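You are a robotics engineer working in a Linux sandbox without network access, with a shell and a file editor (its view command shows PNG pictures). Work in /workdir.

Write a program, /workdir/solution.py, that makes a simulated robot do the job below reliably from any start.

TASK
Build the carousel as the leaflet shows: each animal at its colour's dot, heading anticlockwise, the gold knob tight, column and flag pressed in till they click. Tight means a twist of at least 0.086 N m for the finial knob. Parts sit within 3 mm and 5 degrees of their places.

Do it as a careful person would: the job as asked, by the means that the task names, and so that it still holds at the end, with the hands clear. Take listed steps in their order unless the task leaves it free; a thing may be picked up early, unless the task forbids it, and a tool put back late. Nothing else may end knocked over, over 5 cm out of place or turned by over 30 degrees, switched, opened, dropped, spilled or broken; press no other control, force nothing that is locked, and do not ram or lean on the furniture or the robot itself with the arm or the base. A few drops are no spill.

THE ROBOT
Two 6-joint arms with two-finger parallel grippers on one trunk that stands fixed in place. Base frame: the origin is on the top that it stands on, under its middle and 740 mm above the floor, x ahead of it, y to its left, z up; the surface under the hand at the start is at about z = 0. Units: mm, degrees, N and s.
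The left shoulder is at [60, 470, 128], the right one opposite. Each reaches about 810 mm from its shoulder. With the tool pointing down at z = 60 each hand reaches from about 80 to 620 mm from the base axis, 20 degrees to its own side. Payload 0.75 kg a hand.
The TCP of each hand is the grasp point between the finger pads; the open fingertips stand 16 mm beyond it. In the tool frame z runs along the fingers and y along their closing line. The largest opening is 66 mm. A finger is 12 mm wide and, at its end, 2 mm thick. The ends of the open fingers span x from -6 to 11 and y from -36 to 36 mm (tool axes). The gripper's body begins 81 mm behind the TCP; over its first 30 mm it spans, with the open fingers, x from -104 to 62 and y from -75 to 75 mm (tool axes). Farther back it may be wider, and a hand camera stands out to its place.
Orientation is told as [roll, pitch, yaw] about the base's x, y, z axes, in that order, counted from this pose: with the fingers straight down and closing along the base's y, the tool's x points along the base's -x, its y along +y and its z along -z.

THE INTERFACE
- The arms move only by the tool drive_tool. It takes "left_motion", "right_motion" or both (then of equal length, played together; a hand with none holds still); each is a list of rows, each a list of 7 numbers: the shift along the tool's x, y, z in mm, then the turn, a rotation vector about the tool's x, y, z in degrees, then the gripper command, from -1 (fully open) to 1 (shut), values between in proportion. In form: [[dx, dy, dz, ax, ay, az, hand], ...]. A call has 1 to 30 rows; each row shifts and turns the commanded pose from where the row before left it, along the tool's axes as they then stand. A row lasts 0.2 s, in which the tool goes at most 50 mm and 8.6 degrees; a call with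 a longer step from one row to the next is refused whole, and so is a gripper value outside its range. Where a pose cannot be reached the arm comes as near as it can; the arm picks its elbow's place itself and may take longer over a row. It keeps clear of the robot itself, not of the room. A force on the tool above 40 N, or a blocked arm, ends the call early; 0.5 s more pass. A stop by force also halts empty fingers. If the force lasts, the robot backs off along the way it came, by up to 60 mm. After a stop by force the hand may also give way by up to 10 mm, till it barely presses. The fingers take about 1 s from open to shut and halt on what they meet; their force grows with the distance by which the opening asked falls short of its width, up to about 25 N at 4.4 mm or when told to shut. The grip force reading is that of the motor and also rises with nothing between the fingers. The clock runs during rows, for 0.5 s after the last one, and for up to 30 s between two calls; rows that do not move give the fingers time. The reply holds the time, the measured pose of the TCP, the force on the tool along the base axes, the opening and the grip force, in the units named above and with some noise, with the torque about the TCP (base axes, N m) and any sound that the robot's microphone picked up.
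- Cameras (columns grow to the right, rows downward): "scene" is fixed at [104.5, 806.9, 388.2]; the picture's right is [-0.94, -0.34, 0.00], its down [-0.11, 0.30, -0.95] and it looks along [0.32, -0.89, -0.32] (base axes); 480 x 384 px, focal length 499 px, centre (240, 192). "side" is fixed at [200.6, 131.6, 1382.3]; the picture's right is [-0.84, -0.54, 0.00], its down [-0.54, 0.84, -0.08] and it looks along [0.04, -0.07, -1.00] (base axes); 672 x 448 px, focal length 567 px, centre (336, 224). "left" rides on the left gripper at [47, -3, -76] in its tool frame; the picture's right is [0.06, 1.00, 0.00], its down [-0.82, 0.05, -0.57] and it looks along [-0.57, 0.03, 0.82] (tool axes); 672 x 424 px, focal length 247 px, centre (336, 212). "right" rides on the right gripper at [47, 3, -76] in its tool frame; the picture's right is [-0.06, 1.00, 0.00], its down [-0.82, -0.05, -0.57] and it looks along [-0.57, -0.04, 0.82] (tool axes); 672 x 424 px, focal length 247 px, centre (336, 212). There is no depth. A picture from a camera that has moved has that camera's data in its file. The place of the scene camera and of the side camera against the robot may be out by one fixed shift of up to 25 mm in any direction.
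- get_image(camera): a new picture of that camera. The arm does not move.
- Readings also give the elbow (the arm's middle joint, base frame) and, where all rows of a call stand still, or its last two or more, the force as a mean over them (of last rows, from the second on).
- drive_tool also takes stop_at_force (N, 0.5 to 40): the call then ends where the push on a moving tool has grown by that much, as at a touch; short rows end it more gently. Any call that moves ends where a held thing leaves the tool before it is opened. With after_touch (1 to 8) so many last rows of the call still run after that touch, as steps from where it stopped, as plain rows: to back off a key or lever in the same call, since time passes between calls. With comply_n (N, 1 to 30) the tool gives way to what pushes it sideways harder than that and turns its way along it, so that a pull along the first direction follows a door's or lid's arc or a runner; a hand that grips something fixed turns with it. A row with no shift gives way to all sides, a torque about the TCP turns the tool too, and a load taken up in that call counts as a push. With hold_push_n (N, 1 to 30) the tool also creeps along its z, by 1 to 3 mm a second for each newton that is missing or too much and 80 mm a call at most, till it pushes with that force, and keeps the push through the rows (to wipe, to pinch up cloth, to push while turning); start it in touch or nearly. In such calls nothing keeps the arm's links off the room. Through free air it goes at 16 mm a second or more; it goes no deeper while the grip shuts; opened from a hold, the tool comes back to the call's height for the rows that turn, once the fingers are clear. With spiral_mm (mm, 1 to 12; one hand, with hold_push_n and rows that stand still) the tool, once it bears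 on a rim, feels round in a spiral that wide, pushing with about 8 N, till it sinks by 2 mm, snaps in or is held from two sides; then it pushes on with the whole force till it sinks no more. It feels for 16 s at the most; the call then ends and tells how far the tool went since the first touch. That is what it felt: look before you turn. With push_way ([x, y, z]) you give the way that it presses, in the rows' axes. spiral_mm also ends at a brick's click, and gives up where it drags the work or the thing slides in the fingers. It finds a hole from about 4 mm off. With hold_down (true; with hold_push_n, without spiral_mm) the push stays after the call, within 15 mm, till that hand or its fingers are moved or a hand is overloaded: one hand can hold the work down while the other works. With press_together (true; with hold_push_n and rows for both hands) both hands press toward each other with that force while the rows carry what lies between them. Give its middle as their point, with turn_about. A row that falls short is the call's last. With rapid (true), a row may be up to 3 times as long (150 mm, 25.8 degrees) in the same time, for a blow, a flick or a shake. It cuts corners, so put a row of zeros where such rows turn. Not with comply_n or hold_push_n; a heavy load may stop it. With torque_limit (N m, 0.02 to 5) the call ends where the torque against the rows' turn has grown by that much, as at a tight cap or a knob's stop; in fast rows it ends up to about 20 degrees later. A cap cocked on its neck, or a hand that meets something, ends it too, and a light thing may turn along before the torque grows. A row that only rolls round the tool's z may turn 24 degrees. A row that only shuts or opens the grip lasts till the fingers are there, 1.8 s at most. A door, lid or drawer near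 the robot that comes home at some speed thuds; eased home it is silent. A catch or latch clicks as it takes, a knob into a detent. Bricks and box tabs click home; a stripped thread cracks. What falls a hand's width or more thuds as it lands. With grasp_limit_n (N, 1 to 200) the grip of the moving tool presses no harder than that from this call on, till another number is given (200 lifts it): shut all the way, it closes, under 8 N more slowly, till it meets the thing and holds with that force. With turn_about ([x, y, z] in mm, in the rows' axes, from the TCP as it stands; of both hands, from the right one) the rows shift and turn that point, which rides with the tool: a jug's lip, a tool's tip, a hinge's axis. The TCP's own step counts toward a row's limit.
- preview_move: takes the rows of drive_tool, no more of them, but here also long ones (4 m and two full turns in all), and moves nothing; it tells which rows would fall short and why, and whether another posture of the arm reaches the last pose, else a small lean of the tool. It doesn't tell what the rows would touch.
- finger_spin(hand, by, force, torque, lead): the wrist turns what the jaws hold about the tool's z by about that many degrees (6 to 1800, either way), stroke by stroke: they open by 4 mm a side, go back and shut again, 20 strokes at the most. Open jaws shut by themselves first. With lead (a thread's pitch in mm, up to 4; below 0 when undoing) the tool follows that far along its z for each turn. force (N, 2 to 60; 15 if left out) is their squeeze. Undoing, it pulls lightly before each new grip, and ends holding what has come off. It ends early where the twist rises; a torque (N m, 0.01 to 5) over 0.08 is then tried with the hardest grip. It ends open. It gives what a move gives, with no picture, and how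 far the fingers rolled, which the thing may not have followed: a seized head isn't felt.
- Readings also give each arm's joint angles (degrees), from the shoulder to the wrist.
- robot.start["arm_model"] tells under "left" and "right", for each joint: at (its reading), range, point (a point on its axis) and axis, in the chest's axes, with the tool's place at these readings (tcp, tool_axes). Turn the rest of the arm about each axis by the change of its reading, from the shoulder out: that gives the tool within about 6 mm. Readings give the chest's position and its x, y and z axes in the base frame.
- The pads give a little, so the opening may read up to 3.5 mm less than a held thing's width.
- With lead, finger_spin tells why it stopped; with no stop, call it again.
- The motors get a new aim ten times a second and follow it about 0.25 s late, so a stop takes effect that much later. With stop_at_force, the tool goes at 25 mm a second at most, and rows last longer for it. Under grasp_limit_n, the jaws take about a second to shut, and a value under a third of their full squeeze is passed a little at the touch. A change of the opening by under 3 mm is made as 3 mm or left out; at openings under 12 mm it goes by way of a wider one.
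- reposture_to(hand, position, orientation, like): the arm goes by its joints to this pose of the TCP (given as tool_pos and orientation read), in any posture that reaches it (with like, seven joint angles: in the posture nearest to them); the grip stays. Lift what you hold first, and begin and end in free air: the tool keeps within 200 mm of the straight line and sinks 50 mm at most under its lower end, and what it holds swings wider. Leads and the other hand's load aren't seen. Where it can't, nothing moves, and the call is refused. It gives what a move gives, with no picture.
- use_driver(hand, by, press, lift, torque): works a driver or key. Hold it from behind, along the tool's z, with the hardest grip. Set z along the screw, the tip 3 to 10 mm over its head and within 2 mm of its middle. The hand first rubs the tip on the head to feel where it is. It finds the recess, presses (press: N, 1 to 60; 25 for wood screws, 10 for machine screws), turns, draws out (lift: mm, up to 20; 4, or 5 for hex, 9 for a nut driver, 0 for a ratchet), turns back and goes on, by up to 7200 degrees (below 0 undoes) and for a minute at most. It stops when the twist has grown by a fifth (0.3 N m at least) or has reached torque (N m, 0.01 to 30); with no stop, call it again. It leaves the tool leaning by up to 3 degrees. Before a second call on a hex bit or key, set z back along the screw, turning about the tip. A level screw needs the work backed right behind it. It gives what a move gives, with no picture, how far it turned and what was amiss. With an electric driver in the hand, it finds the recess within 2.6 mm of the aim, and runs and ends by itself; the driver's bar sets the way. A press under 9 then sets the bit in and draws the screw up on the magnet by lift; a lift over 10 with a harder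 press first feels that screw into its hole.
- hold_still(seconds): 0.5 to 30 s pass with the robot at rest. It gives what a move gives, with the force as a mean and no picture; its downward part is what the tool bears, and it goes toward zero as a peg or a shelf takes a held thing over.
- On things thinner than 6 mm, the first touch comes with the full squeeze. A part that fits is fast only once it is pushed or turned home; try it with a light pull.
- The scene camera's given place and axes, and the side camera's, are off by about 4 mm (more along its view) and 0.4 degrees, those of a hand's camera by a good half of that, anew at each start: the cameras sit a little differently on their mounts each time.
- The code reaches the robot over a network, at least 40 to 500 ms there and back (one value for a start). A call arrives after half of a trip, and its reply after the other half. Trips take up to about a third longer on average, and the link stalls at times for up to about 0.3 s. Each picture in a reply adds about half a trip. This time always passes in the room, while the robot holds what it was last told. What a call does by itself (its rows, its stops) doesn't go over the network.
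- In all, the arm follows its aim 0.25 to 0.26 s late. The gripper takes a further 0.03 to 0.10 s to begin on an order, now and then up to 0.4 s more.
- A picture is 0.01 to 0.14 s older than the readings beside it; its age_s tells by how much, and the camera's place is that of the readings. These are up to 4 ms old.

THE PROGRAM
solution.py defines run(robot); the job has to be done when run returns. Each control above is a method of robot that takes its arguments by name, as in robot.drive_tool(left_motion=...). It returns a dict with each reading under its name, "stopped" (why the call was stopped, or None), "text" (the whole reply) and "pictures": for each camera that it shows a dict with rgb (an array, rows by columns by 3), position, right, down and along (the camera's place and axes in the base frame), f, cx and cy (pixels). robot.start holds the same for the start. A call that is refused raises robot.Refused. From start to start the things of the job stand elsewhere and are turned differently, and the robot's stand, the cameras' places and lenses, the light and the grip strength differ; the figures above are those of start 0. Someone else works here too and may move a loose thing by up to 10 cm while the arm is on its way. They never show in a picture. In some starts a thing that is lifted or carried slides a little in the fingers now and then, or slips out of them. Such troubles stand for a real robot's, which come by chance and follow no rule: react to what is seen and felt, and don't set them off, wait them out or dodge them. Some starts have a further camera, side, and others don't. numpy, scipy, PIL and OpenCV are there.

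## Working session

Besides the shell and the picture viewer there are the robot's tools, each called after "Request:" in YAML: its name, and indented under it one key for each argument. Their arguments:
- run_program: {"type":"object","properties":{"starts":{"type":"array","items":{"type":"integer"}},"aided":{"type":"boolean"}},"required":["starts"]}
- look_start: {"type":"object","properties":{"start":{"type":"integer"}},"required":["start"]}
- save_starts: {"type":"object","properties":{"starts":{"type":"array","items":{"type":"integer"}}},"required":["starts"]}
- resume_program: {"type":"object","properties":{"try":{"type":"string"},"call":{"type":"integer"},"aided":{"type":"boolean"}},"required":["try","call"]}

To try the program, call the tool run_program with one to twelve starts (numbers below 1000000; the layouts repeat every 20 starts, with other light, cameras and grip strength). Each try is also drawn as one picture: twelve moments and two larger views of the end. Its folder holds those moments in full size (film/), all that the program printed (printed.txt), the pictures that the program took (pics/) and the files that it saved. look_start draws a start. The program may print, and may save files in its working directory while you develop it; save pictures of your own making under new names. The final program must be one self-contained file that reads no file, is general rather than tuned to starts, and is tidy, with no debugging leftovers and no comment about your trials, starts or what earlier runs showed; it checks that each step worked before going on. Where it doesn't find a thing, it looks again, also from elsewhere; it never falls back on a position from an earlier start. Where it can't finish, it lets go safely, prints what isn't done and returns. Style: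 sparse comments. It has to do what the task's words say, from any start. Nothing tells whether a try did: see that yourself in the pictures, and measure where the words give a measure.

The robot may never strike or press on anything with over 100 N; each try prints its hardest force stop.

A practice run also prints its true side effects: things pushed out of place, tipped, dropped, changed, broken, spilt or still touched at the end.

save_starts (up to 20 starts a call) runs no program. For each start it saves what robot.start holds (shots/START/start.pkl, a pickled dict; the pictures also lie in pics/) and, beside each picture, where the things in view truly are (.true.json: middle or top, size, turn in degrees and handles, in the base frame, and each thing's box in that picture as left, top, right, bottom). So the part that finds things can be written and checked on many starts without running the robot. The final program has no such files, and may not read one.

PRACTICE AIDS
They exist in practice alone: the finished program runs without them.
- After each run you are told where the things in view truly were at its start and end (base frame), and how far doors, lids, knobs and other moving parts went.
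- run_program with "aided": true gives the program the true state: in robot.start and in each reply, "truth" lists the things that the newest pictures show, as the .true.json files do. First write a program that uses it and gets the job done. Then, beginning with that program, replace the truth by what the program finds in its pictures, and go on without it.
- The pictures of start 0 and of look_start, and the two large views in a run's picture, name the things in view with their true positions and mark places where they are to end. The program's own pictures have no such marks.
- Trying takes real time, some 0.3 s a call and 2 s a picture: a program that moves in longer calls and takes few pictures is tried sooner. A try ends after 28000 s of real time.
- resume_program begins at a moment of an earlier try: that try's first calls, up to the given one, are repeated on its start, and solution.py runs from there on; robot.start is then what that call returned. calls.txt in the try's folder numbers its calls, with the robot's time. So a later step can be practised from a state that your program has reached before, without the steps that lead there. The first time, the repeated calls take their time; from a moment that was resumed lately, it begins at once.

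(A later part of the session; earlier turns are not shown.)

```bash
cd /workdir; cat dev/task.py
```

```text
from plan import *


# ---------------------------------------------------------------- finding the parts

SWEEP = ((10, 55, 0, 0), (45, 55, 0, 0), (-25, 60, -60, -50), (25, 70, -80, 40), (-5, 45, 20, -90), (55, 50, -30, 60))


def lose(part):
    part.put(part.T, LYING)
    part.found, part.missed, part.built, part.squared, part.views = False, True, False, False, 0


def doubt(rig, part):
    """Where a part that can't leave the carousel isn't in its place, the carousel itself has to be found anew."""
    if part.captive:
        rig.plinth.found = False
    else:
        lose(part)


def is_plausible(rig, part):
    return (apply(part.T, part.kind.hull)[:, 2].min() > -6
            and all(norm(p.middle - part.middle) > 9 for p in rig.parts if p.found and p is not part))


def sweep(rig, hand, parts, centre, fallen=False):
    """Looks at a region from one side after another till each of these parts has shown twice, or thrice if fallen."""
    park(rig.other(hand))
    decoys = []
    for turn, down, x, y in SWEEP:
        unsure = [part for part in parts if not part.found or part.views < 2]
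        if not unsure:
            break
        target, focus = centre + [x, y * hand.side, 0], unsure[0] if fallen and unsure[0].found else None
        if focus:
            target = focus.middle
        elif all(part.found for part in unsure):
            target = np.mean([part.T[:3, 3] for part in unsure], 0)
        if not overlook(hand, target, turn, down, 220 if focus else 300, 20):
            continue
        view = rig.view(hand)
        see(rig, view, rig.plinth)
        for part in [part for part in rig.parts if part.found and not part.built]:
            seen = see(rig, view, part)
            part.views += bool(seen)
            if part in unsure and (seen is False or seen is None and part is focus or not is_plausible(rig, part)):
                decoys += [part.middle] * (part is focus)
                lose(part)
        for part in parts:
            if not part.found:
                seek(rig, view, part, centre, fallen, decoys)


def fallen_regions(rig, part, ground):
    """Where and how a part may have come to rest: on the table, where it was let go, or on the deck."""
    rests = [part.kind.standing()] + [part.kind.lying()] * bool(part.kind.falls)
    regions = [(way, ground, 180) for way in rests]
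    if part.T[2, 3] > 12:
        regions += [(rests[0], part.T[:3, 3], 20)]
    if norm(rig.plinth.T[:2, 3] - ground[:2]) < 240:
        regions += [(way, rig.plinth.T[:3, 3] + DECK * UP, 75) for way in rests]
    return regions


def seek(rig, view, part, centre, fallen, decoys):
    """A part that may have fallen counts as standing straight only on a very good match."""
    ground = centre * [1, 1, 0] + 2 * UP
    stands = spot(rig, view, part, [(part.kind.standing(), ground, 180)], MOVED, 0.7 if fallen else 0.45, decoys)
    if stands or fallen and spot(rig, view, part, fallen_regions(rig, part, ground), FALLEN, decoys=decoys):
        away = np.r_[unit((part.middle - view.node.T[:3, 3]) * [1, 1, not stands]), 0, 0, 0]
        rig.belief.loosen(part, np.outer(away, away) * 7 ** 2)
        part.play, part.views = STANDING if stands else LYING, int(not fallen)
        part.tumbled |= bool(tilt_of(part.T) > 45)


def find_carousel(rig):
    """Goes by the plinth, or by the canopy once that hides it."""
    plinth, flat = rig.plinth, spread([40, 40, 0.3], [0.1, 0.1, 20])
    mark = rig.canopy if rig.canopy.built else plinth
    known, above_table = plinth.T, UP * mark.T[2, 3]
    for y, hand in itertools.product((0, 120, -120), [hand for hand in rig.hands if not hand.held]):
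        centre = known[:3, 3] + [0, y, 0] + above_table
        park(rig.other(hand))
        if not overlook(hand, centre, 0, 65 - 20 * (mark is not plinth), 320):
            continue
        view = rig.view(hand)
        if spot(rig, view, mark, [(mark.kind.standing(), centre, 170)], flat, 0.55):
            if mark is plinth:
                rig.votes = np.zeros(4)
                orient(rig, view, plinth)
            else:
                T, seat = mark.T, min(mark.seats, key=lambda seat: abs(yaw_of(inv(mark.T) @ known @ seat)))
                plinth.put(T @ inv(seat), STANDING)
                mark.put(T, SEATED, plinth)
            plinth.play = spread([2.5, 2.5, 0.05], [0.03, 0.03, 2])
            return
    raise Trouble('the plinth is not in sight')


def calibrate(rig, hand):
    """Views of the plinth from all round tell the arm's errors."""
    park(rig.other(hand))
    for turn, down, far in ((0, 65, 290), (45, 50, 280), (-40, 50, 280), (10, 35, 300), (-15, 80, 270)):
        if overlook(hand, rig.plinth.middle, turn, down, far):
            view = rig.view(hand)
            if see(rig, view, rig.plinth):
                orient(rig, view, rig.plinth)
            else:
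                find_carousel(rig)


def survey(rig):
    find_carousel(rig)
    for hand in rig.hands:
        calibrate(rig, hand)
        sweep(rig, hand, [part for part in rig.parts if part.side == hand.side], np.array([300, 270 * hand.side, 0]))
    for hand, y in itertools.product(rig.hands, (130, 380, 270)):
        missing = [part for part in rig.parts if part.views < 2]
        if missing:
            sweep(rig, hand, missing, np.array([280, y * hand.side, 0]))
    if not all(part.found for part in rig.parts):
        raise Trouble('not all parts are in sight')
    clouds = np.vstack([apply(part.T, part.kind.cloud) for part in rig.parts])
    rig.stock, rig.back = clouds[:, :2], max(400, clouds[:, 0].max(), rig.plinth.T[0, 3] + 90) + 15
    rig.floor = TRAY_FLOOR


def recover(rig, part):
    """Finds a part that isn't where it was, and checks on its neighbours."""
    last = part.middle * [1, 1, 0]
    near = [part] + [p for p in rig.parts if p is not part and not p.built and norm(p.middle[:2] - last[:2]) < 200]
    for p in near:
        p.views = min(p.views, 1)
    places = sorted(itertools.product((150, 340), (-420, -210, 0, 210, 420), [0]), key=lambda p: norm(p - last))
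    for centre in [last, last] + places:
        centre = np.clip(centre, [150, -450, 0], [400, 450, 0])
        hand = min(rig.hands, key=lambda hand: norm(hand.chain.shoulder - centre))
        sweep(rig, hand, near, centre, True)
        near = [part]
        if part.found and part.views > 1:
            return
    raise Trouble(f'the {part.name} is not in sight')


# ---------------------------------------------------------------- taking and leaving

BLOCKED = 18.0


def take(rig, hand, part, grip):
    planned, far, wide = part.T, standoff(part.kind, grip), grip.width + grip.spare

    def grasp():
        return (part.T if part.kind.period else turned_like(part.T, planned)) @ grip.T

    reach(hand, behind(grasp(), far), wide)
    for back in (far, 20):
        hand.line(behind(grasp(), back), step=8)
        if see(rig, rig.view(hand), part) is False:
            lose(part)
        if not part.found or apart(grasp(), planned @ grip.T, 25, 25) > 1:
            hand.line(behind(hand.T, far + 15 - back))
            raise Trouble(f'the {part.name} is not where it was')
    T, gently = grasp(), {'stop_at_force': BLOCKED} if part.tumbled else {}
    for _ in range(3):
        hand.settle(behind(T, 12), within=0.8, tries=3)
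        if hand.line(T, step=5, **gently) and hand.force[2] < BLOCKED:
            hand.settle(T, within=0.8, height=0.8, tries=2)
        say('   miss', hand.miss(T))
        if norm(hand.miss(T)) < 2.2:
            break
    else:
        hand.bear()
    hand.shut()
    say('   opening', hand.opening)
    if not max(2, grip.width - 5) < hand.opening < grip.width + 3:
        hand.open(wide)
        hand.line(behind(hand.T, far), free=False)
        lose(part)
        raise Trouble(f'the {part.name} is not between the fingers')
    part.home = part.T if part.home is None else part.home
    part.pieces, part.squared, part.balks = part.kind.pieces, False, 0
    part.put(hand.T @ inv(grip.T), GRIPPED, hand.frame, UP * 8)
    hand.held, hand.grip = part, grip
    hand.slack.forget(0.3)


def fetch(rig, hand, part, grip):
    take(rig, hand, part, grip)
    hand.rise(LIFT, 6)
    see(rig, rig.view(hand), part)


def lower(hand, part, goal, height, mouth, step=1.2, point=0.0):
    """Lowers a part in straight steps, steering a point of its axis, to a height over the goal; False if blocked."""
    out = unit((goal[:3, 3] - hand.chain.shoulder) * [1, 1, 0])
    across, calm, pushed, pauses, last = np.cross(UP, out), 2.0, 0.0, 5, None
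    while True:
        z, miss = part.T[2, 3], apply(goal, UP * point) - apply(part.T, UP * point)
        over, sideways, down = z - goal[2, 3] - mouth, miss @ across, step
        say('   . %5.1f r%5.1f t%5.1f F %.1f' % (over, miss @ out, sideways, hand.force[2]))
        if over + mouth < height + 0.4:
            return True
        if over > 1.5:
            calm = np.clip(hand.force[2], calm, 6)
        if hand.force[2] > calm + 3 or pushed > (16 if over > 1.5 else 8):
            return False
        if 0.5 < over < 3 and norm(miss[:2]) > 0.8 and pauses:
            down, pauses = 0.3, pauses - 1
        steer = (out * np.clip(0.3 * miss @ out, -0.45, 0.45)
                 + across * np.clip(0.6 * sideways + 0.5 * (sideways - (last or sideways)), -1.2, 1.2))
        if not hand.drive([pose(steer - UP * down) @ hand.command]):
            return False
        sunk, last = z - part.T[2, 3], sideways
        pushed = 0 if sunk > 0.6 * step else pushed + down - sunk


def release(hand, part):
    hand.bear()
    hand.held = None
    part.put(part.T, LYING)
    hand.open(hand.grip.width + LEAVING)
    hand.slack.forget(0.3)
    hand.line(behind(hand.T, standoff(part.kind, hand.grip)), step=6, free=False)


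def set_down(rig, hand, part, goal):
    mouth = 2 if part.kind.stands or tilt_of(goal) > 45 else part.kind.depth + 4
    reach(hand, above(goal, mouth + 23) @ inv(part.local))
    rig.belief.loosen(part, 0.3 * part.play)
    watch(rig, part, [hand])
    goal = goal if part.kind.period else turned_like(goal, part.T)
    hand.line(above(goal, mouth + 7) @ inv(part.local), step=4)
    lower(hand, part, goal, -5, mouth, step=1.5)
    release(hand, part)
    part.put(pose([*(part.T - goal)[:2, 3], 0]) @ goal, LYING if tilt_of(goal) > 45 else STANDING)
    part.views = 2
    if see(rig, rig.view(hand), part) is False:
        lose(part)


# ---------------------------------------------------------------- mounting

LIGHT, FIRM = 6, 34
THREAD, DRAG = 6.0, 1.0


def vantage(rig, hand, part, goal):
    """Takes the other hand to where its camera tells most about the held part's foot over its goal."""
    other, kind, rng, space = rig.other(hand), part.kind, rig.rng, Space(rig.other(hand))
    seated, foot = goal @ inv(part.local), part.T[:3, 3]
    skin = box_points(hand_boxes(hand.opening + LEAVING), 25)
    stations = [seated, behind(seated, standoff(kind, hand.grip))]
    space.add_partner([apply(T, skin) for T in stations] + [apply(part.T, kind.cloud)])
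    known = np.linalg.inv(rig.belief.doubt(part, rig.plinth) + spread(0.3, 0.3))
    target, options = foot - UP * 0.3 * (foot[2] - DECK), []
    for way in rng.uniform([-80, 12, 110, -15, -130], [80, 55, 250, 20, 130], (2500, 5)):
        T = aim(other, target, bearing(other, target) + way[0], *way[1:])
        if other.room(T) > 4 and space.gap(T, WIDEST) > 14:
            view, blur = Prospect(rig.lens[other.name], T @ other.camera.local), 0
            for thing, least in ((part, spread(30, 30)), (part.landmarks[-1], spread(3, 1))):
                others = rig.screens(thing, other) + [(other.boxes(WIDEST), T)]
                blur = blur + np.linalg.inv(foresee(view, thing, others, foot) + np.linalg.inv(least))
            left = np.diag(np.linalg.inv(known + np.linalg.inv(blur))) @ [1, 1, 0.3, 400, 400, 200]
            options.append((left * (1 + abs(way[4]) / 600), T))
            if len(options) == 70:
                break
    return any(other.travel(T, WIDEST, 12) for _, T in sorted(options, key=lambda option: option[0])[:6])


def watch(rig, part, hands):
    """Brings the estimates up to date; tells whether the carousel showed, and for each hand whether the part did."""
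    views = [rig.view(hand) for hand in hands]

    def shows(thing, carriers=()):
        return [see(rig, view, thing, carriers, views) for view in views]

    base = any(shows(rig.plinth))
    marks = [any(shows(mark, [] if base else [rig.plinth])) for mark in part.landmarks[1:] if mark.built]
    seen = shows(part)
    if hands[-1].held is part and not any(seen) and False in seen:
        k = seen.index(False)
        seen[k] = see_slid(rig, views[k], part)
    return base or any(marks), seen


def confirm(rig, part, hands):
    steady, seen = watch(rig, part, hands)
    if not steady:
        rig.plinth.found = False
        raise Trouble('the carousel is not where it was')
    return seen


def aimed(rig, part, seat):
    """The seat in the base frame; where any turn will do, with the part's present one."""
    goal = rig.plinth.T @ seat
    return turned_like(goal, part.T) if part.spins else goal


def misfit(rig, part, seat):
    """How far the part's foot is beside and over its seat, and by how many degrees it is askew."""
    d = between(aimed(rig, part, seat), part.T)
    say('   misfit', d[:3], np.degrees(d[3:]))
    return norm(d[:2]), d[2], np.degrees(norm(d[3:]))


def square_up(rig, hand, column):
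    """Holds the column aslant before the other hand's camera, to find how its peg is turned."""
    other, marks = rig.other(hand), []
    park(other)
    foot, space = np.array([290, 50 * hand.side, 190]), Space(hand)
    slant = rz(bearing(other, foot)) @ rot([0, np.radians(45), 0])
    poses = [pose(foot, slant @ rz(spin)) @ inv(column.local) for spin in range(0, 360, 15)]
    poses = [T for T in poses if hand.room(T) > 5 and space.gap(T, hand.opening) > 12]
    if not poses or not hand.travel(min(poses, key=lambda T: norm(hand.joints_for(T) - hand.q))):
        raise Trouble('no way to show the column')
    see(rig, rig.view(hand), column)
    for turn in (-25, 25, 0, -40, 40):
        if len(marks) < 3 and overlook(other, apply(column.T, UP * PEG), turn, 10, 140):
            view = rig.view(other)
            if see(rig, view, column):
                nominal = turned_like(column.T, hand.T @ inv(hand.grip.T))
                marks.append(peg_marks(view, nominal))
                view.log['nominal'] = nominal  # dbg
                say('   peg', turn, PEG_TURNS[marks[-1].argmax()], '%.2f %.2f' % (marks[-1].max(), marks[-1].min()))
    if not marks or np.max(marks) < 0.4:
        raise Trouble('the peg of the column does not show')
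    column.local = inv(hand.T) @ turned_like(column.T, nominal @ pose(R=rz(PEG_TURNS[np.sum(marks, 0).argmax()])))
    column.squared = True


def hover(rig, hand, part, seat, height, least):
    """The tool pose that holds the part that high over its seat; it has to leave the least gap to all else."""
< truncated lines 336-438 >
...t.balks + 1
            withdraw(rig, hand, part, seat)
        raise
    release(hand, part)
    count_in(rig, part, seat)
    if not (any(watch(rig, part, hands)[1]) and is_seated(rig, part, seat) or part.clicks and part.fast):
        lose(part)
        raise Trouble(f'the {part.name} does not sit in its place')
    if kind is CANOPY:
        part.fast = is_true(rig, part)


def check_depth(rig, hand, part, seat, hands):
    hand.bear()
    rig.belief.loosen(part, part.play)
    rig.belief.loosen(rig.plinth, 0.2 * rig.plinth.play)
    watch(rig, part, hands)
    beside, over, askew = misfit(rig, part, seat)
    if part.kind is POLE and part.tumbled and 2.2 < over < 6:
        withdraw(rig, hand, part, seat)
        part.put(part.T @ END_FOR_END, GRIPPED, hand.frame, UP * 8)
        raise Trouble('the pole is upside down: its stripes stand too high')
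    if beside > 5 or over > 3.5 or askew > 8:
        raise Trouble(f'the {part.name} does not go home')


def count_in(rig, part, seat):
    play = SEATED * (0.1 if part.clicks and part.fast else 1) + spread(0, [0, 0, 2.5 * (part.kind is CANOPY)])
    part.put(aimed(rig, part, seat), play, rig.plinth)
    part.built = bool(norm((seat - part.seats[0])[:2, 3]) < 5)
    part.seat = seat if part.built else None


def is_seated(rig, part, seat):
    beside, over, askew = misfit(rig, part, seat)
    if part.kind is KNOB:
        over -= np.clip(over, -THREAD, 0)
    return np.hypot(beside, over) < 2.8 and askew < (7.5 if part.kind is CANOPY else 4.5)


def skew_of(canopy):
    """The canopy has play to turn in, and the poles lean as it does."""
    say('   canopy turned %.1f' % wrap(yaw_of(inv(canopy.seat) @ canopy.local), 90))
    return wrap(yaw_of(inv(canopy.seat) @ canopy.local), 90)


def is_true(rig, canopy):
    return abs(skew_of(canopy)) < 3.6 if rig.knob.fast else abs(skew_of(canopy) - DRAG) < 2.2


def press_home(rig, part):
    """Takes a part that is in its seat but hasn't clicked, and presses it again."""
    _, hand, grip, _ = Planner(rig, part).moves([part.T], [(0, part.T)], True)[0]
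    if not hand:
        raise Trouble(f'neither hand can press the {part.name}')
    clicks, goal = rig.clicks, part.T
    take(rig, hand, part, grip)
    try:
        press(rig, hand, part, turned_like(goal, part.T), FIRM)
    finally:
        part.fast = rig.clicks > clicks
        release(hand, part)
        count_in(rig, part, part.seat)
    if not part.fast:
        raise Trouble(f'the {part.name} does not click')


# ---------------------------------------------------------------- screwing

PITCH, STROKE, TIGHT = 2.0, 270.0, 0.16
NECK, BASE, HUB = 17.0, 7.0, 33.0


class Spinner:
    """A hand that stands as upright as it can over a round part, to grip it with the fingertips that far up."""
    PAD = 13.0

    def __init__(self, rig, part, tips, roll):
        self.rig, self.part, self.tips, self.roll = rig, part, tips, roll
        self.clear = tips + 10
        hands = sorted(rig.hands, key=lambda hand: norm(hand.chain.shoulder - part.middle))
        for self.lean, self.hand in itertools.product(range(16), hands):
            if self.hand.room(self.perch(tips)) > 16 - self.lean / 3 and self.hand.room(self.perch(self.clear)) > 4:
                break
        else:
            raise Trouble(f'neither hand can stand over the {part.name}')
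        say('stance', part.name, self.hand.name, self.lean)
        reach(self.hand, behind(self.perch(tips, 10), 35), 46)
        self.look()
        self.hand.line(self.perch(self.clear), step=6)

    def perch(self, tips, lean=0):
        point = apply(self.part.T, UP * (tips + 16 - self.PAD))
        T = leaning(point, bearing(self.hand, point), self.lean + lean)
        return behind(T, self.PAD) @ pose(R=rz(self.roll))

    def look(self):
        return any(confirm(self.rig, self.rig.knob, [self.hand]))

    def grip(self, force):
        """Shuts the fingers on the part, and tells how wide it is there."""
        hand = self.hand
        hand.roll(self.roll - np.degrees(hand.q[5]), 8)
        self.look()
        for _ in range(3):
            hand.line(self.perch(self.tips + 7), step=4)
            lower(hand, hand, self.perch(self.tips), 0.5, 0, point=self.PAD)
            hand.bear()
            if abs(hand.miss(self.perch(self.tips))[2]) < 3.5:
                break
        hand.shut(force)
        say('   opening', hand.opening, 'z %.1f' % (hand.T[2, 3] - self.perch(self.tips)[2, 3]))
        return hand.opening

    def let_go(self):
        self.hand.bear()
        self.hand.open(46)
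        self.hand.line(self.perch(self.clear) @ pose(R=rz(np.degrees(self.hand.q[5]) - self.roll)), step=4)
        self.rig.belief.loosen(self.rig.plinth, 0.3 * self.rig.plinth.play)


def slacken(rig, knob):
    spinner = Spinner(rig, knob, NECK, 45.0)
    try:
        spinner.grip(200)
        spinner.hand.roll(-90, 5, PITCH)
    finally:
        knob.fast = False
        spinner.let_go()
    rig.belief.loosen(rig.canopy, rig.canopy.play)
    spinner.look()


def true_up(rig, canopy):
    """Turns the canopy to a little past its place, as the knob will drag it back."""
    if rig.knob.fast:
        slacken(rig, rig.knob)
    spinner = Spinner(rig, canopy, HUB, 0.0)
    try:
        if abs(spinner.grip(16) - 32.5) > 3.5:
            raise Trouble('the canopy is not between the fingers')
        spinner.hand.roll(1.2 * (skew_of(canopy) - DRAG), 1.5, rest=2, torque_limit=0.2)
    finally:
        spinner.let_go()
    rig.belief.loosen(canopy, canopy.play)
    spinner.look()
    truth(rig, 'canopy'); truth(rig, 'plinth')  # dbg
    canopy.fast = is_true(rig, canopy)
    if not canopy.fast:
        raise Trouble('the canopy is still turned')


def twist_up(hand):
    """Turns on slowly with the hardest grip, and tells the twist that the knob bears.

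    The readings are noisy and have the wrist's friction in them, so tight is set well above what the task asks.
    """
    twists = []
    for _ in range(7):
        hand.roll(1.5, 1.5, rest=2, grasp_limit_n=200)
        twists.append(hand.twist)
        say('   nudge %.1f twist %.2f' % (np.degrees(hand.q[5]), hand.twist), hand.force, hand.opening)
        if len(twists) > 3 and not 0.08 < np.mean(twists[-4:]) < TIGHT:
            break
    return np.mean(twists[-4:])


def stroke(hand):
    """Turns the gripped knob as far as the wrist, the grip or the thread goes, and tells the twist at the end."""
    hand.bear(3)
    for _ in range(16):
        left = STROKE / 2 - np.degrees(hand.q[5])
        if left < 3 or hand.opening < 17:
            break
        free = hand.roll(min(left, 30), 5, PITCH, torque_limit=0.1, grasp_limit_n=16)
        say('   roll', free, '%.0f twist %.2f z %.1f' % (np.degrees(hand.q[5]), hand.twist, hand.T[2, 3]), hand.force, hand.opening)
        if hand.opening >= 17 and (not free or hand.twist > 0.11):
            twist = twist_up(hand)
            if twist > 0.08:
                return twist
    return 0.0


def tighten(rig, knob):
    """Runs the knob down by its neck, well clear of the canopy, and takes it by its base where that grip slips."""
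    spinner, jams, misses = Spinner(rig, knob, NECK, -STROKE / 2), 0, 0
    for _ in range(12):
        try:
            gripped = 17 < spinner.grip(16) < 33
            twist = stroke(spinner.hand) if gripped else 0.0
            turned = np.degrees(spinner.hand.q[5]) + STROKE / 2
        finally:
            spinner.let_go()
        over = misfit(rig, knob, knob.seat)[1] - PITCH * turned / 360
        knob.put(above(aimed(rig, knob, knob.seat), np.clip(over, -THREAD, 0)), SEATED, rig.plinth)
        if spinner.look() and turned > 90:
            knob.captive = rig.canopy.captive = True
        truth(rig, 'knob'); truth(rig, 'plinth'); truth(rig, 'canopy')  # dbg
        down = misfit(rig, knob, knob.seat)[1] < 2.5 - THREAD
        jams, misses = jams + (twist >= TIGHT), (misses + 1) * (not gripped)
        knob.fast = twist >= TIGHT and (down or jams > 2)
        if knob.fast:
            return
        if misses > 2:
            doubt(rig, knob)
            raise Trouble('the knob is not between the fingers')
        spinner.tips = BASE if misses or down and (twist or over < -THREAD - 1) else NECK
    raise Trouble('the knob does not get tight')


# ---------------------------------------------------------------- the job

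class Part(Thing):
    """It goes to any turn of its seat that looks the same; bite is the depth that tells that it has entered."""

    def __init__(self, rig, name, kind, side, seat, landmarks=(), period=None, clicks=False, bite=4.5):
        super().__init__(rig.belief, name, kind)
        self.period = kind.period if period is None else period
        self.side, self.clicks, self.bite, self.fast = side, clicks, bite, not clicks and kind is not KNOB
        self.seats = [seat @ pose(R=rz(yaw)) for yaw in range(0, 360, self.period or 15)]
        self.landmarks, self.views = [rig.plinth, *landmarks], 0
        self.seat, self.home, self.balks = None, None, 0
        self.squared = self.captive = self.tumbled = False
        rig.things.append(self)
        rig.parts.append(self)

    @property
    def spins(self):
        """Its turn doesn't matter, or isn't known."""
        return not self.period or self.kind is COLUMN and not self.squared

    @property
    def done(self):
        return self.built and self.fast


def lay_out(rig):
    """The parts in the leaflet's order."""
    rig.plinth = Thing(rig.belief, 'plinth', PLINTH)
    rig.plinth.local, rig.plinth.built = pose([290, 20, 0]), True
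    rig.things.append(rig.plinth)
    shoulder = DECK - PEG + SHOULDER
    column = Part(rig, 'column', COLUMN, -1, pose(UP * (DECK - PEG)), period=90, clicks=True)
    for k, (name, kind) in enumerate(ANIMALS.items()):
        Part(rig, name, kind, 1, pose([*polar(55, 90 * k), DECK - kind.depth], rz(90 * k + 90)))
    for k in range(4):
        Part(rig, 'pole', POLE, 1, pose([*polar(75, 90 * k + 45), DECK - POLE.depth]))
    canopy = rig.canopy = Part(rig, 'canopy', CANOPY, -1, pose(UP * shoulder), [column])
    knob = rig.knob = Part(rig, 'knob', KNOB, -1, pose(UP * (shoulder + HUB_TOP + THREAD)), [column, canopy], bite=4.0)
    Part(rig, 'flag', FLAG, -1, pose(UP * (shoulder + HUB_TOP + KNOB_TOP - FLAG.depth)), [canopy, knob],
         period=0, clicks=True, bite=3.5)


def in_order(rig):
    """Within a step of the leaflet, the place farthest from the left arm comes first."""
    def near(seats):
        return -norm((rig.plinth.T @ seats[0])[:3, 3] - rig.left.chain.shoulder)

    animals = sorted(rig.parts[1:5], key=lambda animal: near(animal.seats))
    poles = sorted(rig.parts[5:9], key=lambda pole: norm(pole.middle - rig.right.chain.shoulder))
    for pole, seats in zip(poles, sorted([pole.seats for pole in poles], key=near)):
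        pole.seats = seats
    return rig.parts[:1] + animals + poles + rig.parts[9:]


def advance(rig, part):
    """Does the next thing that the part needs."""
    if not rig.plinth.found:
        return find_carousel(rig)
    if not part.found:
        return recover(rig, part)
    if part.built:
        return {CANOPY: true_up, KNOB: tighten}.get(part.kind, press_home)(rig, part)
    held = any(hand.held is part for hand in rig.hands)
    if not held and part.seat is not None and is_seated(rig, part, part.seat):
        return count_in(rig, part, part.seat)
    seats = [rig.plinth.T @ seat for seat in part.seats]
    if part.spins:
        seats = [seats[0] @ pose(R=rz(yaw)) for yaw in range(0, 360, 15)]
    regrip = held and part.balks > 2
    part.balks *= not regrip
    hand, grip, goal, final = Planner(rig, part).next_move(None if held else part.T, seats, regrip)
    if not hand:
        if not held:
            lose(part)
        raise Trouble(f'neither hand can bring the {part.name} to its place')
    say('plan', part.name, hand.name, 'held' if held else 'fetch', final, goal[:3, 3], 'lean %.0f' % (180 - tilt_of(goal @ grip.T)), 't=%.0f' % rig.time)
    if not held:
        fetch(rig, hand, part, grip)
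    elif final:
        mount(rig, hand, part, goal)
    else:
        set_down(rig, hand, part, goal)


def attempt(step, *arguments):
    """Tells whether a step went through."""
    try:
        step(*arguments)
    except Exception as trouble:
        print('trouble:', trouble)
        say('TROUBLE', trouble if isinstance(trouble, Trouble) else 'CRASH ' + __import__('traceback').format_exc())
        return False
    return True


def build(rig, parts):
    """Goes through the parts in turn; False where one can't be got into its place."""
    for part in parts:
        troubles = 0
        for _ in range(70):
            if part.done or troubles > 23:
                break
            if not attempt(advance, rig, part):
                troubles += 1 if part.found else 3
        if not part.built:
            return False
        checkpoint(rig, 'done ' + part.name)
    return True


def inspect(rig, parts):
    """Looks at the carousel from four sides; a part that isn't in its seat counts as lost."""
    shown = {part: [] for part in parts if part.built}
    for hand in rig.hands:
        park(rig.other(hand))
        for turn in (-30, 30):
            if overlook(hand, rig.plinth.T[:3, 3] + 90 * UP, turn, 30, 250):
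                view = rig.view(hand)
                if not see(rig, view, rig.plinth):
                    find_carousel(rig)
                    continue
                for part, record in shown.items():
                    record.append(see(rig, view, part))
    for part, record in shown.items():
        say('inspect', part.name, record)
        if not is_seated(rig, part, part.seat) if any(record) else record.count(False) > 2:
            doubt(rig, part)
        if part.kind is CANOPY and part.built:
            part.fast = is_true(rig, part)


def put_aside(rig, hand):
    part = hand.held
    planner = Planner(rig, part)
    goal = planner.moves([None], [(0, rest) for rest in planner.rests(True)], False)[0][3]
    if goal is None or not attempt(set_down, rig, hand, part, goal) and hand.held:
        lower(hand, part, above(part.T, -part.T[2, 3] - 10), 0, 0, step=3)
        release(hand, part)


def assemble(rig):
    if not any(attempt(survey, rig) for _ in range(3)):
        return
    checkpoint(rig, 'survey')
    parts = in_order(rig)
    if build(rig, parts[:9]):
        attempt(inspect, rig, parts[1:9])
        if build(rig, parts[1:11]):
            attempt(inspect, rig, parts[9:11])
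            build(rig, parts[9:])


def finish_up(rig):
    for hand in rig.hands:
        if hand.held:
            attempt(put_aside, rig, hand)
    for hand in rig.hands:
        any(attempt(park, hand) for _ in range(3))
    undone = [part.name + (' (in place, but not fast)' if part.built else '') for part in rig.parts if not part.done]
    print('not done: ' + ', '.join(undone) if undone else 'the carousel is built')
```

```bash
cd /workdir; sed -n 334,442p dev/task.py; grep -n -i "heard\|snap\|click" runs/030_start252/calls.txt | head; wc -l runs/030_start252/calls.txt; head -c 1500 runs/030_start252/calls.txt
```

```text
def hover(rig, hand, part, seat, height, least):
    """The tool pose that holds the part that high over its seat; it has to leave the least gap to all else."""
    T = above(aimed(rig, part, seat), height) @ inv(part.local)
    say('   hover room %.1f gap %.1f' % (hand.room(T), Space(hand, [part], alone=True).gap(T, hand.opening)))
    if hand.room(T) < -6 or Space(hand, [part], alone=True).gap(T, hand.opening) < least:
        raise Trouble(f'the hand has no room to put the {part.name} in')
    return T


def align(rig, hand, part, seat, hands):
    """Brings the part upright over the mouth of its seat, coming from above."""
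    depth, rise, shown = part.kind.depth, part.kind.rise, False
    for shares in ((0.6, 0.35), (0.8, 0.4), (0.8, 0.4)):
        for share in shares:
            hand.line(hover(rig, hand, part, seat, depth + share * rise, -2), step=4)
            seen = confirm(rig, part, hands)
            shown |= any(seen) and seen[0] is not False
            beside, _, askew = misfit(rig, part, seat)
            if askew > 15 or beside > 20:
                raise Trouble(f'the {part.name} is not held as it seemed')
        if askew < 1.3 and beside < 3:
            break
    if not shown:
        raise Trouble(f'the {part.name} does not show over its place')
    if askew > 2.5:
        raise Trouble(f'the {part.name} cannot be held upright')
    hover(rig, hand, part, seat, 0, 0)


def work_in(hand, part, goal, height, *steps):
    """Lowers a part, and wriggles it wherever it stalls."""
    for size in (1.0, 1.4, 1.8):
        if lower(hand, part, goal, height, part.kind.depth, *steps):
            return True
        say('   wriggle', size)
        hand.wriggle(size)
    return lower(hand, part, goal, height, part.kind.depth, *steps)


def enter(rig, hand, part, seat, hands):
    """Tries the mouth lightly, at the likeliest pose and then round it, till the foot goes in."""
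    kind = part.kind
    for side, way in zip((0, 1, -1), rig.rng.uniform(0, 360) + np.array([0, 0, 30])):
        probe = pose(R=rz(2.5 * side)) if kind is COLUMN else pose([*polar(0.6 * side, way), 0])
        align(rig, hand, part, seat @ probe, hands)
        goal = aimed(rig, part, seat @ probe)
        checkpoint(rig, 'hover ' + part.name)
        truth(rig, part.name); truth(rig, 'plinth')  # dbg
        if work_in(hand, part, goal, kind.depth - part.bite):
            return goal
        say('   BLOCKED')
        withdraw(rig, hand, part, seat)
    raise Trouble(f'the {part.name} does not go in')


def withdraw(rig, hand, part, seat):
    rise = (rig.plinth.T @ seat)[2, 3] + part.kind.depth + part.kind.rise - part.T[2, 3]
    hand.rise(max(rise, 0), 4, free=False)
    rig.belief.loosen(part, 0.3 * part.play)
    rig.belief.loosen(rig.plinth, 0.1 * rig.plinth.play)


def press(rig, hand, part, goal, force):
    """Pushes straight down, making up for the joints' give, till that force is read or a click is heard."""
    chain, clicks, lowest, point = hand.chain, rig.clicks, goal[2, 3] - 8, inv(part.local)[2, 3] - 8
    J = hand.jacobian(apply(hand.tool.read @ part.local, UP * point))
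    command, free = chain.joints(hand.command), np.array([0.4, 0.4, 0, 0.006, 0.006, 0.006])
    for _ in range(int(force / 2) + 4):
        if rig.clicks > clicks or hand.force[2] > force or norm(hand.force) > 36 or part.T[2, 3] < lowest:
            break
        drift = between(part.T @ pose(UP * point), goal @ pose(UP * point)) * [1, 1, 0, 1, 1, 1]
        say('   p %5.1f' % (part.T[2, 3] - goal[2, 3]), drift[:2], np.degrees(drift[3:]), hand.force)
        steer = np.clip(0.6 * (drift - np.clip(drift, -free, free)), -3 * free, 3 * free)
        command = command + np.linalg.solve(J, steer) - 2.5 * J[2] / JOINT_STIFFNESS
        if not hand.drive([chain.tool(command)]):
            break
    say('   P %5.1f' % (part.T[2, 3] - goal[2, 3]), hand.force)


def mount(rig, hand, part, goal):
    kind, seat = part.kind, inv(rig.plinth.T) @ goal
    if kind is COLUMN and not part.squared:
        return square_up(rig, hand, part)
    reach(hand, above(goal, kind.depth + kind.rise) @ inv(part.local))
    rig.belief.loosen(part, 0.3 * part.play)
    watch(rig, part, [hand])
    if misfit(rig, part, seat)[2] > 12:
        part.balks += 1
        raise Trouble(f'the {part.name} has swung in the fingers')
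    hands = [rig.other(hand), hand] if vantage(rig, hand, part, rig.plinth.T @ seat) else [hand]
    clicks = rig.clicks
    try:
        goal = enter(rig, hand, part, seat, hands)
        steps = 2.2, inv(part.local)[2, 3] - 8
        if not lower(hand, part, goal, 0.5, kind.depth, *steps):
            work_in(hand, part, goal, 5.0 if part.clicks else 2.5, *steps)
        checkpoint(rig, 'in ' + part.name)
        if rig.clicks == clicks:
            press(rig, hand, part, goal, FIRM if part.clicks else LIGHT)
        part.fast |= part.clicks and rig.clicks > clicks
        if not (part.clicks and part.fast):
            check_depth(rig, hand, part, seat, hands)
    except Trouble:
        if hand.held:
            part.squared, part.balks = False, part.balks + 1
            withdraw(rig, hand, part, seat)
        raise
    release(hand, part)
    count_in(rig, part, seat)
1510 runs/030_start252/calls.txt
1 3.3 s drive_tool
2 7.0 s drive_tool
3 7.1 s get_image
4 10.7 s drive_tool
5 10.8 s get_image
6 14.5 s drive_tool
7 14.7 s get_image
8 20.1 s drive_tool
9 20.3 s get_image
10 24.4 s drive_tool
11 24.5 s get_image
12 27.4 s drive_tool
13 27.5 s get_image
14 31.1 s drive_tool
15 31.3 s get_image
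16 47.6 s drive_tool
17 47.8 s get_image
18 52.6 s drive_tool
19 52.8 s get_image
20 56.1 s drive_tool
21 59.6 s drive_tool
22 59.7 s get_image
23 63.0 s drive_tool
24 63.2 s get_image
25 68.7 s drive_tool
26 68.8 s get_image
27 72.9 s drive_tool
28 73.0 s get_image
29 75.9 s drive_tool
30 76.0 s get_image
31 79.8 s drive_tool
32 80.0 s get_image
33 86.1 s drive_tool
34 86.2 s get_image
35 90.7 s drive_tool
36 91.8 s drive_tool
37 92.0 s get_image
38 94.0 s drive_tool
39 94.1 s get_image
40 95.3 s drive_tool
41 96.4 s drive_tool
42 97.8 s drive_tool
43 99.1 s drive_tool
44 101.4 s drive_tool
45 101.5 s get_image
46 105.5 s drive_tool
47 105.7 s get_image
48 110.1 s drive_tool
49 110.3 s get_image
50 114.8 s drive_tool
51 115.0 s get_image
52 117.7 s drive_tool
53 117.9 s get_image
54 122.1 s drive_tool
55 125.6 s drive_tool
56 125.7 s get_image
57 134.3 s drive_tool
58 135.6 s drive_tool
59 135.7 s get_image
60 136.0 s get_image
61 137.7 s drive_tool
62 137.9 s get_image
63 138.2 s get_image
64 140.2 s drive_tool
65 140.4 s get_image
66 140.7 s get_image
67 142.6 s drive_tool
68 142.8 s get_image
69 143.0 s get_image
70 144.9 s drive_tool
71 145.0 s get_image
72 145.3 s get_image
73 14
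```

```bash
cd /workdir; cat dev/motion.py
```

```text
from world import *


# ---------------------------------------------------------------- hands

WIDEST = 66.0
TALLEST = 175.0
WOBBLE = spread(0.25, 0.08)
JOINT_STIFFNESS = np.array([800, 250, 275, 100, 125, 10]) * 1000.0


class Trouble(Exception):
    """A step didn't go as meant."""


def hand_boxes(opening):
    """Low and high corners of boxes round the gripper in its tool frame; the fingers come first."""
    boxes, half = [], min(opening, WIDEST) / 2
    for z0, z1, x, inner, outer in ((12, 16, 7, 0, 4), (6, 12, 9, 0, 6), (-6, 6, 13, 0, 11), (-20, -6, 18, 1, 16),
                                    (-36, -20, 24, 1, 20), (-72, -36, 29, 2, 24)):
        boxes += [(-x, half + inner, z0, x, half + outer, z1), (-x, -half - outer, z0, x, -half - inner, z1)]
    boxes += [(-25, -76, -100, 20, 76, -71), (-40, -32, -225, 34, 32, -100),
              (-115, -24, -138, -40, 24, -91), (20, -13, -93, 63, 13, -70)]
    return np.array(boxes, float).reshape(-1, 2, 3)


def box_points(boxes, step):
    points = []
    for lo, hi in boxes:
        ticks = [np.linspace(a, b, int((b - a) / step) + 2) for a, b in zip(lo, hi)]
        grid = np.stack(np.meshgrid(*ticks), -1).reshape(-1, 3)
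        points.append(grid[((grid == lo) | (grid == hi)).any(1)])
    return np.vstack(points)


def box_distance(boxes, X):
    X = X[(abs(X - [-25, 0, -105]) < [120, 106, 150]).all(1)]
    d = abs(X[:, None] - boxes.mean(1)) - (boxes[:, 1] - boxes[:, 0]) / 2
    return (np.linalg.norm(np.maximum(d, 0), axis=-1) + np.minimum(d.max(-1), 0)).min(initial=99)


def tool_reading(reply, name):
    turn = Rotation.from_euler('xyz', reply[name + '_orientation'], degrees=True)
    return pose(reply[name + '_tool_pos'], turn.as_matrix() @ DOWN_POSE)


class Slack:
    """How far each joint rests behind its command: a bias, and friction against its last way."""

    def __init__(self):
        friction = np.radians([0.13, 0.9, 0.42, 0.1, 0.25, 0.2])
        self.x = np.c_[np.zeros(6), friction]
        self.P = np.array([np.diag([0.005 ** 2, (0.4 * f) ** 2]) for f in friction])
        self.noise = (0.001 + 0.12 * friction) ** 2

    @staticmethod
    def sag(way, q):
        """The shoulder's load, and with it its friction, grows as the arm stretches out."""
        return np.radians(0.6 * way[1] - 0.9) * (np.sin(q[1]) - 0.35) * np.eye(6)[1]

    def lead(self, way, q):
        return self.x[:, 0] + way * self.x[:, 1] + self.sag(way, q)

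    def forget(self, deg):
        self.P[:, 0, 0] += np.radians(deg) ** 2

    def learn(self, way, lag, moved):
        for j in np.flatnonzero(abs(way) > 0.9):
            h = np.array([1, way[j]])
            miss = lag[j] - h @ self.x[j]
            self.P[j] += np.diag([0.5, 0.1]) * self.noise[j]
            if moved[j] * way[j] > 0.001 or miss * way[j] > 0:
                gain = self.P[j] @ h / (h @ self.P[j] @ h + self.noise[j])
                self.x[j] += gain * miss
                self.P[j] -= np.outer(gain, h @ self.P[j])
        self.x[:, 1] = np.clip(self.x[:, 1], 0.0005, 0.04)


class Hand:
    def __init__(self, rig, name):
        start = rig.robot.start
        self.rig, self.name = rig, name
        self.chain = Chain(start['arm_model'][name], np.array(start['chest position']))
        self.side = np.sign(self.chain.shoulder[1])
        self.tool = Tool(rig.belief, self.chain)
        self.tool.set(tool_reading(start, name))
        self.frame = Node(rig.belief, WOBBLE, None, self.tool)
        self.mount = inv(self.tool.read) @ picture_pose(start['pictures'][name])
        self.camera = Node(rig.belief, spread(2.5, 0.3), self.mount, self.frame)
        self.slack = Slack()
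        self.command, self.jaws, self.trail, self.held, self.grip = self.tool.read, -1.0, [], None, None
        self.note(start)

    def note(self, reply):
        self.reads(tool_reading(reply, self.name))
        self.opening = reply[self.name + '_opening']
        self.force = np.array(reply[self.name + '_contact_force'])
        self.twist = -self.tool.read[:3, 2] @ reply[self.name + '_wrist_torque']
        self.posture = {'position': list(reply[self.name + '_tool_pos']),
                        'orientation': list(reply[self.name + '_orientation']),
                        'like': list(reply[self.name + '_joint angles'])}

    def reads(self, T):
        """What the arm's model misses is drawn afresh as the arm moves."""
        keep = 0.98 * np.exp(-apart(self.tool.read, T, 60, 15))
        self.frame.local = blend(np.eye(4), self.frame.local, keep)
        self.rig.belief.loosen(self.frame, WOBBLE * (1 - keep ** 2), keep)
        self.tool.set(T)

    @property
    def T(self):
        return self.frame.T

    @property
    def q(self):
        return self.chain.joints(self.tool.read)

    @staticmethod
    @functools.lru_cache(20)
    def boxes(opening):
        return [block(*box.T.ravel(), HAND) for box in hand_boxes(opening)]

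    def joints_for(self, T):
        return self.chain.joints(self.tool.reading_for(T @ inv(self.frame.local)))

    def room(self, T):
        """Degrees to spare in the joints with the tool at T."""
        rough = self.chain.room(self.chain.joints(T))
        return self.chain.room(self.joints_for(T)) if rough > -16 else rough

    def drive(self, commands, rest=0, **options):
        """Plays commanded poses, one a row where they are close enough; False if it was cut short."""
        poses, last = [], self.command
        for T in commands:
            n = int(np.ceil(max(apart(last, T, 45, 8), 1)))
            poses += [blend(last, T, (i + 1) / n) for i in range(n)]
            last = T
        poses += [last] * rest
        for i in range(0, len(poses), 30):
            steps = [inv(A) @ B for A, B in zip([self.command] + poses[i:], poses[i:i + 30])]
            rows = [[float(v) for v in (*D[:3, 3], *np.degrees(rotvec(D[:3, :3])), self.jaws)] for D in steps]
            reply = self.rig.call('drive_tool', **{self.name + '_motion': rows}, **options)
            self.command = poses[i:i + 30][-1]
            cut = reply['stopped'] or 'out of reach' in reply['text']
            if 'now the measured one' in reply['text']:
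                self.command = self.tool.read
            elif cut:
                self.stay()
            self.check_load(reply['text'])
            if cut:
                self.slack.forget(0.4)
                return False
        return True

    def check_load(self, text):
        if self.held and ('left the tool' in text or self.opening < 2):
            part, self.held = self.held, None
            part.put(part.T, part.play)
            part.found = part.missed = False
            raise Trouble(f'the {part.name} slipped out')

    def stay(self):
        """Makes the present pose the commanded one."""
        self.command = self.tool.read
        with contextlib.suppress(Trouble):
            self.rig.call('reposture_to', hand=self.name, **self.posture)

    def jacobian(self, point):
        """How each joint shifts a point that rides with the tool, and turns the tool."""
        points, axes, _ = self.chain.frames(self.q)
        return np.r_[np.cross(axes, point - points).T, axes.T]

    def bear(self, force=0.0):
        """Commands the present pose so that the tool stays there, or presses down with about that force."""
        down = -self.jacobian(self.tool.read[:3, 3])[2]
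        way = np.clip(down / 100, -1, 1) * (1.0 if force else 0.3)
        self.drive([self.chain.tool(self.q + self.slack.lead(way, self.q) + force * down / JOINT_STIFFNESS)])

    def wriggle(self, size):
        """Swings the wrist a little every way, with the command somewhat lower."""
        middle = self.chain.joints(above(self.command, -1.5))
        swings = [np.radians([0.22 * np.sin(a), 0, 0, 0, 0.55 * np.cos(a), 1.5 * np.sin(1.5 * a)])
                  for a in np.radians(60 * np.arange(12))]
        self.drive([self.chain.tool(middle + size * swing) for swing in swings + [0]])

    def follow(self, path, rest=1, free=True, **options):
        """Goes through joint poses, with each joint's command leading by its friction."""
        trail, way, commands = [self.q], np.zeros(6), []
        for q in path:
            way = np.clip(way + (q - trail[-1]) / np.radians([0.03, 0.05, 0.05, 0.08, 0.08, 0.15]), -1, 1)
            commands.append(self.chain.tool(q + self.slack.lead(way, q)))
            trail.append(q)
        done = self.drive(commands, rest, **options)
        if done and free:
            lag = self.chain.joints(self.command) - self.q
            self.slack.learn(way, lag - self.slack.sag(way, self.q), self.q - trail[0])
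        return done

    def line(self, T, step=12.0, **options):
        start = self.T
        n = int(np.ceil(max(apart(start, T, step, 5), 1)))
        return self.follow([self.joints_for(blend(start, T, (i + 1) / n)) for i in range(n)], **options)

    def rise(self, by, step, free=True):
        """Goes straight up, and makes sure of the height."""
        T = above(self.T, by)
        for again in range(4):
            self.line(T, step, free=free or again > 0)
            if self.miss(T)[2] < 5:
                break

    def roll(self, by, step, lead=0.0, **options):
        """Turns the wrist alone, by that step a row, and advances by the lead with each turn."""
        turns = np.linspace(0, by, int(np.ceil(abs(by) / step)) + 1)[1:]
        return self.drive([self.command @ pose(UP * lead * turn / 360, rz(turn)) for turn in turns], **options)

    def miss(self, T, point=(0, 0, 0)):
        return apply(T, point) - apply(self.T, point)

    def settle(self, T, point=(0, 0, 0), within=0.5, height=1.5, tries=5):
        """Brings the tool to T till that point of its frame is close enough to its place."""
        for _ in range(tries):
            miss = self.miss(T, point)
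            if norm(miss[:2]) < within and abs(miss[2]) < height and norm(between(self.T, T)[3:]) < 0.012:
                return True
            if not self.line(T):
                return False
        return norm(self.miss(T, point)) < 2 * (within + height)

    def open(self, width):
        self.jaws = jaws_for(width)
        self.drive([], 1, grasp_limit_n=200)

    def shut(self, force=200):
        self.jaws = 1.0
        self.drive([], 1, grasp_limit_n=force)

    def travel(self, T, opening=None, margin=10.0):
        """Goes to T round whatever is in the way; False where no way is found or it is cut short."""
        space, wide = Space(self), max(opening or 0, self.opening)
        cramped = space.gap(self.T, wide) < 6
        route = space.route(self.q, self.joints_for(T), self.opening if cramped else wide, margin)
        if route is None:
            return False
        self.trail, path = route, []
        for a, b in zip(route, route[1:]):
            n = int(np.ceil(1.4 * strides(self.chain, a, b, 34 if self.held else 42, 7.5))) + 1
            s = (np.arange(n) + 1) / n
            path += [a + (b - a) * share for share in s * s * (3 - 2 * s)]
        if opening and not cramped:
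            self.jaws = jaws_for(opening)
        arrived = self.follow(path, rest=2)
        if opening and cramped and arrived:
            self.open(opening)
        return arrived


def jaws_for(opening):
    return float(np.clip(1 - 2 * opening / WIDEST, -1, 1))


def strides(chain, a, b, mm, deg):
    way = [chain.tool(a + (b - a) * s) for s in np.linspace(0, 1, 4)]
    return sum(apart(A, B, mm, deg) for A, B in zip(way, way[1:]))


def post(at, radius, height):
    return np.array([[*(polar(radius, a) + at), z] for a in range(0, 360, 20) for z in range(0, height, 20)])


class Space:
    """What a hand has to keep clear of."""
    CORNERS = np.array(list(itertools.product((0, 1), repeat=3)))

    def __init__(self, hand, skip=(), alone=False):
        self.hand, rig = hand, hand.rig
        things = [t for t in rig.things if (t.found or t.missed) and t is not hand.held and t not in skip]
        self.points = np.vstack([apply(t.T, t.kind.cloud) for t in things] + [rig.fixtures])
        fallen = [t for t in rig.parts if t.found and t is not hand.held and tilt_of(t.T) > 45]
        self.back = max([rig.back] + [apply(t.T, t.kind.hull)[:, 0].max() + 25 for t in fallen])
        other = rig.other(hand)
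        away = UP * 2000 * alone
        joints = other.chain.frames(other.q)[0] + away
        self.partner = apply(other.T, box_points(hand_boxes(other.opening), 25)) + away
        self.partner_links = np.linspace(joints[2], joints[3], 10)
        self.add_partner([])

    def add_partner(self, clouds):
        self.partner = np.vstack([self.partner, *clouds])
        self.tree = cKDTree(np.vstack([self.points, self.partner]))

    def gap(self, T, opening, load=None):
        """The least distance from the arm, with the tool at T, and from its load to anything else."""
        boxes, into, chain = hand_boxes(opening), inv(T), self.hand.chain
        corners = apply(T, boxes[:, self.CORNERS, range(3)].reshape(-1, 3))
        joints = chain.frames(chain.joints(T))[0]
        upper_arm = np.linspace(joints[1], joints[2], 8)
        links = np.vstack([np.linspace(joints[2], joints[3], 10), upper_arm[5:]])
        gaps = [box_distance(boxes, apply(into, self.points)),
                corners[:, 2].min() - self.hand.rig.floor + 6,
                (self.back + 0.55 * corners[:, 2] - corners[:, 0]).min() * 0.85,
                box_distance(boxes, apply(into, self.partner)) - 14,
                np.linalg.norm(corners[:, None] - self.partner_links, axis=-1).min() - 60,
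                np.linalg.norm(corners[:, None] - upper_arm[:5], axis=-1).min() - 65,
                self.tree.query(links, distance_upper_bound=90)[0].min() - 45,
                np.linalg.norm(links[:, None] - self.partner_links, axis=-1).min() - 105]
        if load is not None:
            X = apply(T, load)
            gaps += [self.tree.query(X, distance_upper_bound=30)[0].min() - 1.5, X[:, 2].min() - 24]
        return min(gaps + [30])

    def route(self, start, goal, opening, margin):
        """Joint poses from start to goal between which the way is clear, from a growing roadmap."""
        hand, chain, rng = self.hand, self.hand.chain, self.hand.rig.rng
        load = apply(hand.held.local, hand.held.kind.cloud[::3]) if hand.held else None

        def gap(q):
            return self.gap(hand.tool.model(chain.tool(q))[0], opening, load)

        ends = [(chain.tool(q)[:3, 3], min(gap(q), margin) - 1.5) for q in (start, goal)]

        def free(q):
            p = chain.tool(q)[:3, 3]
            return gap(q) >= min([margin + 6] + [g + 0.12 * norm(p - e) for e, g in ends])

        def clear(a, b):
            shares = np.linspace(0, 1, int(strides(chain, a, b, 12, 6)) + 3)[1:-1]
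            return all(free(a + (b - a) * s) for s in rng.permutation(shares))

        def moved(q, by):
            T = chain.tool(q)
            for lean in (0, 10, 20, 30):
                swing = rot(np.radians(lean) * np.r_[np.sin(q[0]), -np.cos(q[0]), 0])
                there = chain.joints(pose(T[:3, 3] + by, swing @ T[:3, :3]))
                if chain.room(there) > 0:
                    return there

        nodes, known = [start, goal], {}
        for wave in range(12):
            marks = np.array([np.r_[chain.tool(q)[:3, 3], 200 * q[3:]] for q in nodes])
            cost = np.linalg.norm(marks[:, None] - marks, axis=-1) + 60
            while True:
                for (i, j), good in known.items():
                    cost[i, j] = cost[j, i] = cost[i, j] if good else 0
                before, way = dijkstra(cost, indices=1, return_predecessors=True)[1], [0]
                if before[0] < 0:
                    break
                while way[-1] != 1:
                    way.append(before[way[-1]])
                for leg in zip(way, way[1:]):
                    known[leg] = leg in known or clear(nodes[leg[0]], nodes[leg[1]])
                    if not known[leg]:
                        break
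                else:
                    return [nodes[i] for i in way]
            fresh = [moved(start + (goal - start) * rng.uniform(0.2, 0.8), rng.normal(size=3) * 50 + UP * 90)]
            if wave == 2:
                fresh += hand.trail + [np.r_[goal[:3], start[3:]], np.r_[start[:3], goal[3:]]]
            if wave > 3:
                fresh += [moved(start + (goal - start) * rng.uniform(size=6), rng.normal(size=3) * 60 + UP * 60)]
            for q in (start, goal):
                back = -chain.tool(q)[:3, 2] * rng.uniform(20, 120)
                fresh += [moved(q, UP * (45, 100, 160, 20)[wave % 4] + rng.normal(size=3) * 4 * wave),
                          moved(q, back + rng.normal(size=3) * 10 * wave + UP * 20)]
            nodes += [q for q in fresh if q is not None and free(q)]


class Rig:
    """The robot, and what it believes about itself and the things."""

    def __init__(self, robot):
        self.robot, self.belief, self.rng = robot, Belief(), np.random.default_rng(0)
        self.left, self.right = Hand(self, 'left'), Hand(self, 'right')
        self.hands = self.left, self.right
        self.fixtures = np.vstack([post((0, 0), 55, 500)] + [post(h.chain.shoulder[:2], 70, 150) for h in self.hands])
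        self.things, self.parts, self.clicks, self.votes = [], [], 0, np.zeros(4)
        self.back, self.floor, self.lens = 415.0, TALLEST, {}
        self.plinth = self.canopy = self.knob = self.stock = None

    def other(self, hand):
        return self.right if hand is self.left else self.left

    def call(self, control, **arguments):
        try:
            reply = getattr(self.robot, control)(**arguments)
        except self.robot.Refused as refusal:
            raise Trouble(f'{control} was refused: {refusal}')
        heard = ' '.join(line for line in reply['text'].splitlines() if line.startswith('heard'))
        self.clicks += 'snap' in heard or 'click' in heard
        for hand in self.hands:
            if hand.name + '_tool_pos' in reply:
                hand.note(reply)
        return reply

    def view(self, hand):
        picture = self.call('get_image', camera=hand.name)['pictures'][hand.name]
        hand.reads(picture_pose(picture) @ inv(hand.mount))
        self.lens[hand.name] = View(picture, hand.camera)
        return self.lens[hand.name]

    def screens(self, thing, but=None):
        """Whatever may hide a thing or stand behind it."""
        return ([(t.pieces, t.T) for t in self.things if t.found and t is not thing]
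                + [(hand.boxes(round(hand.opening)), hand.T) for hand in self.hands if hand is not but])
```

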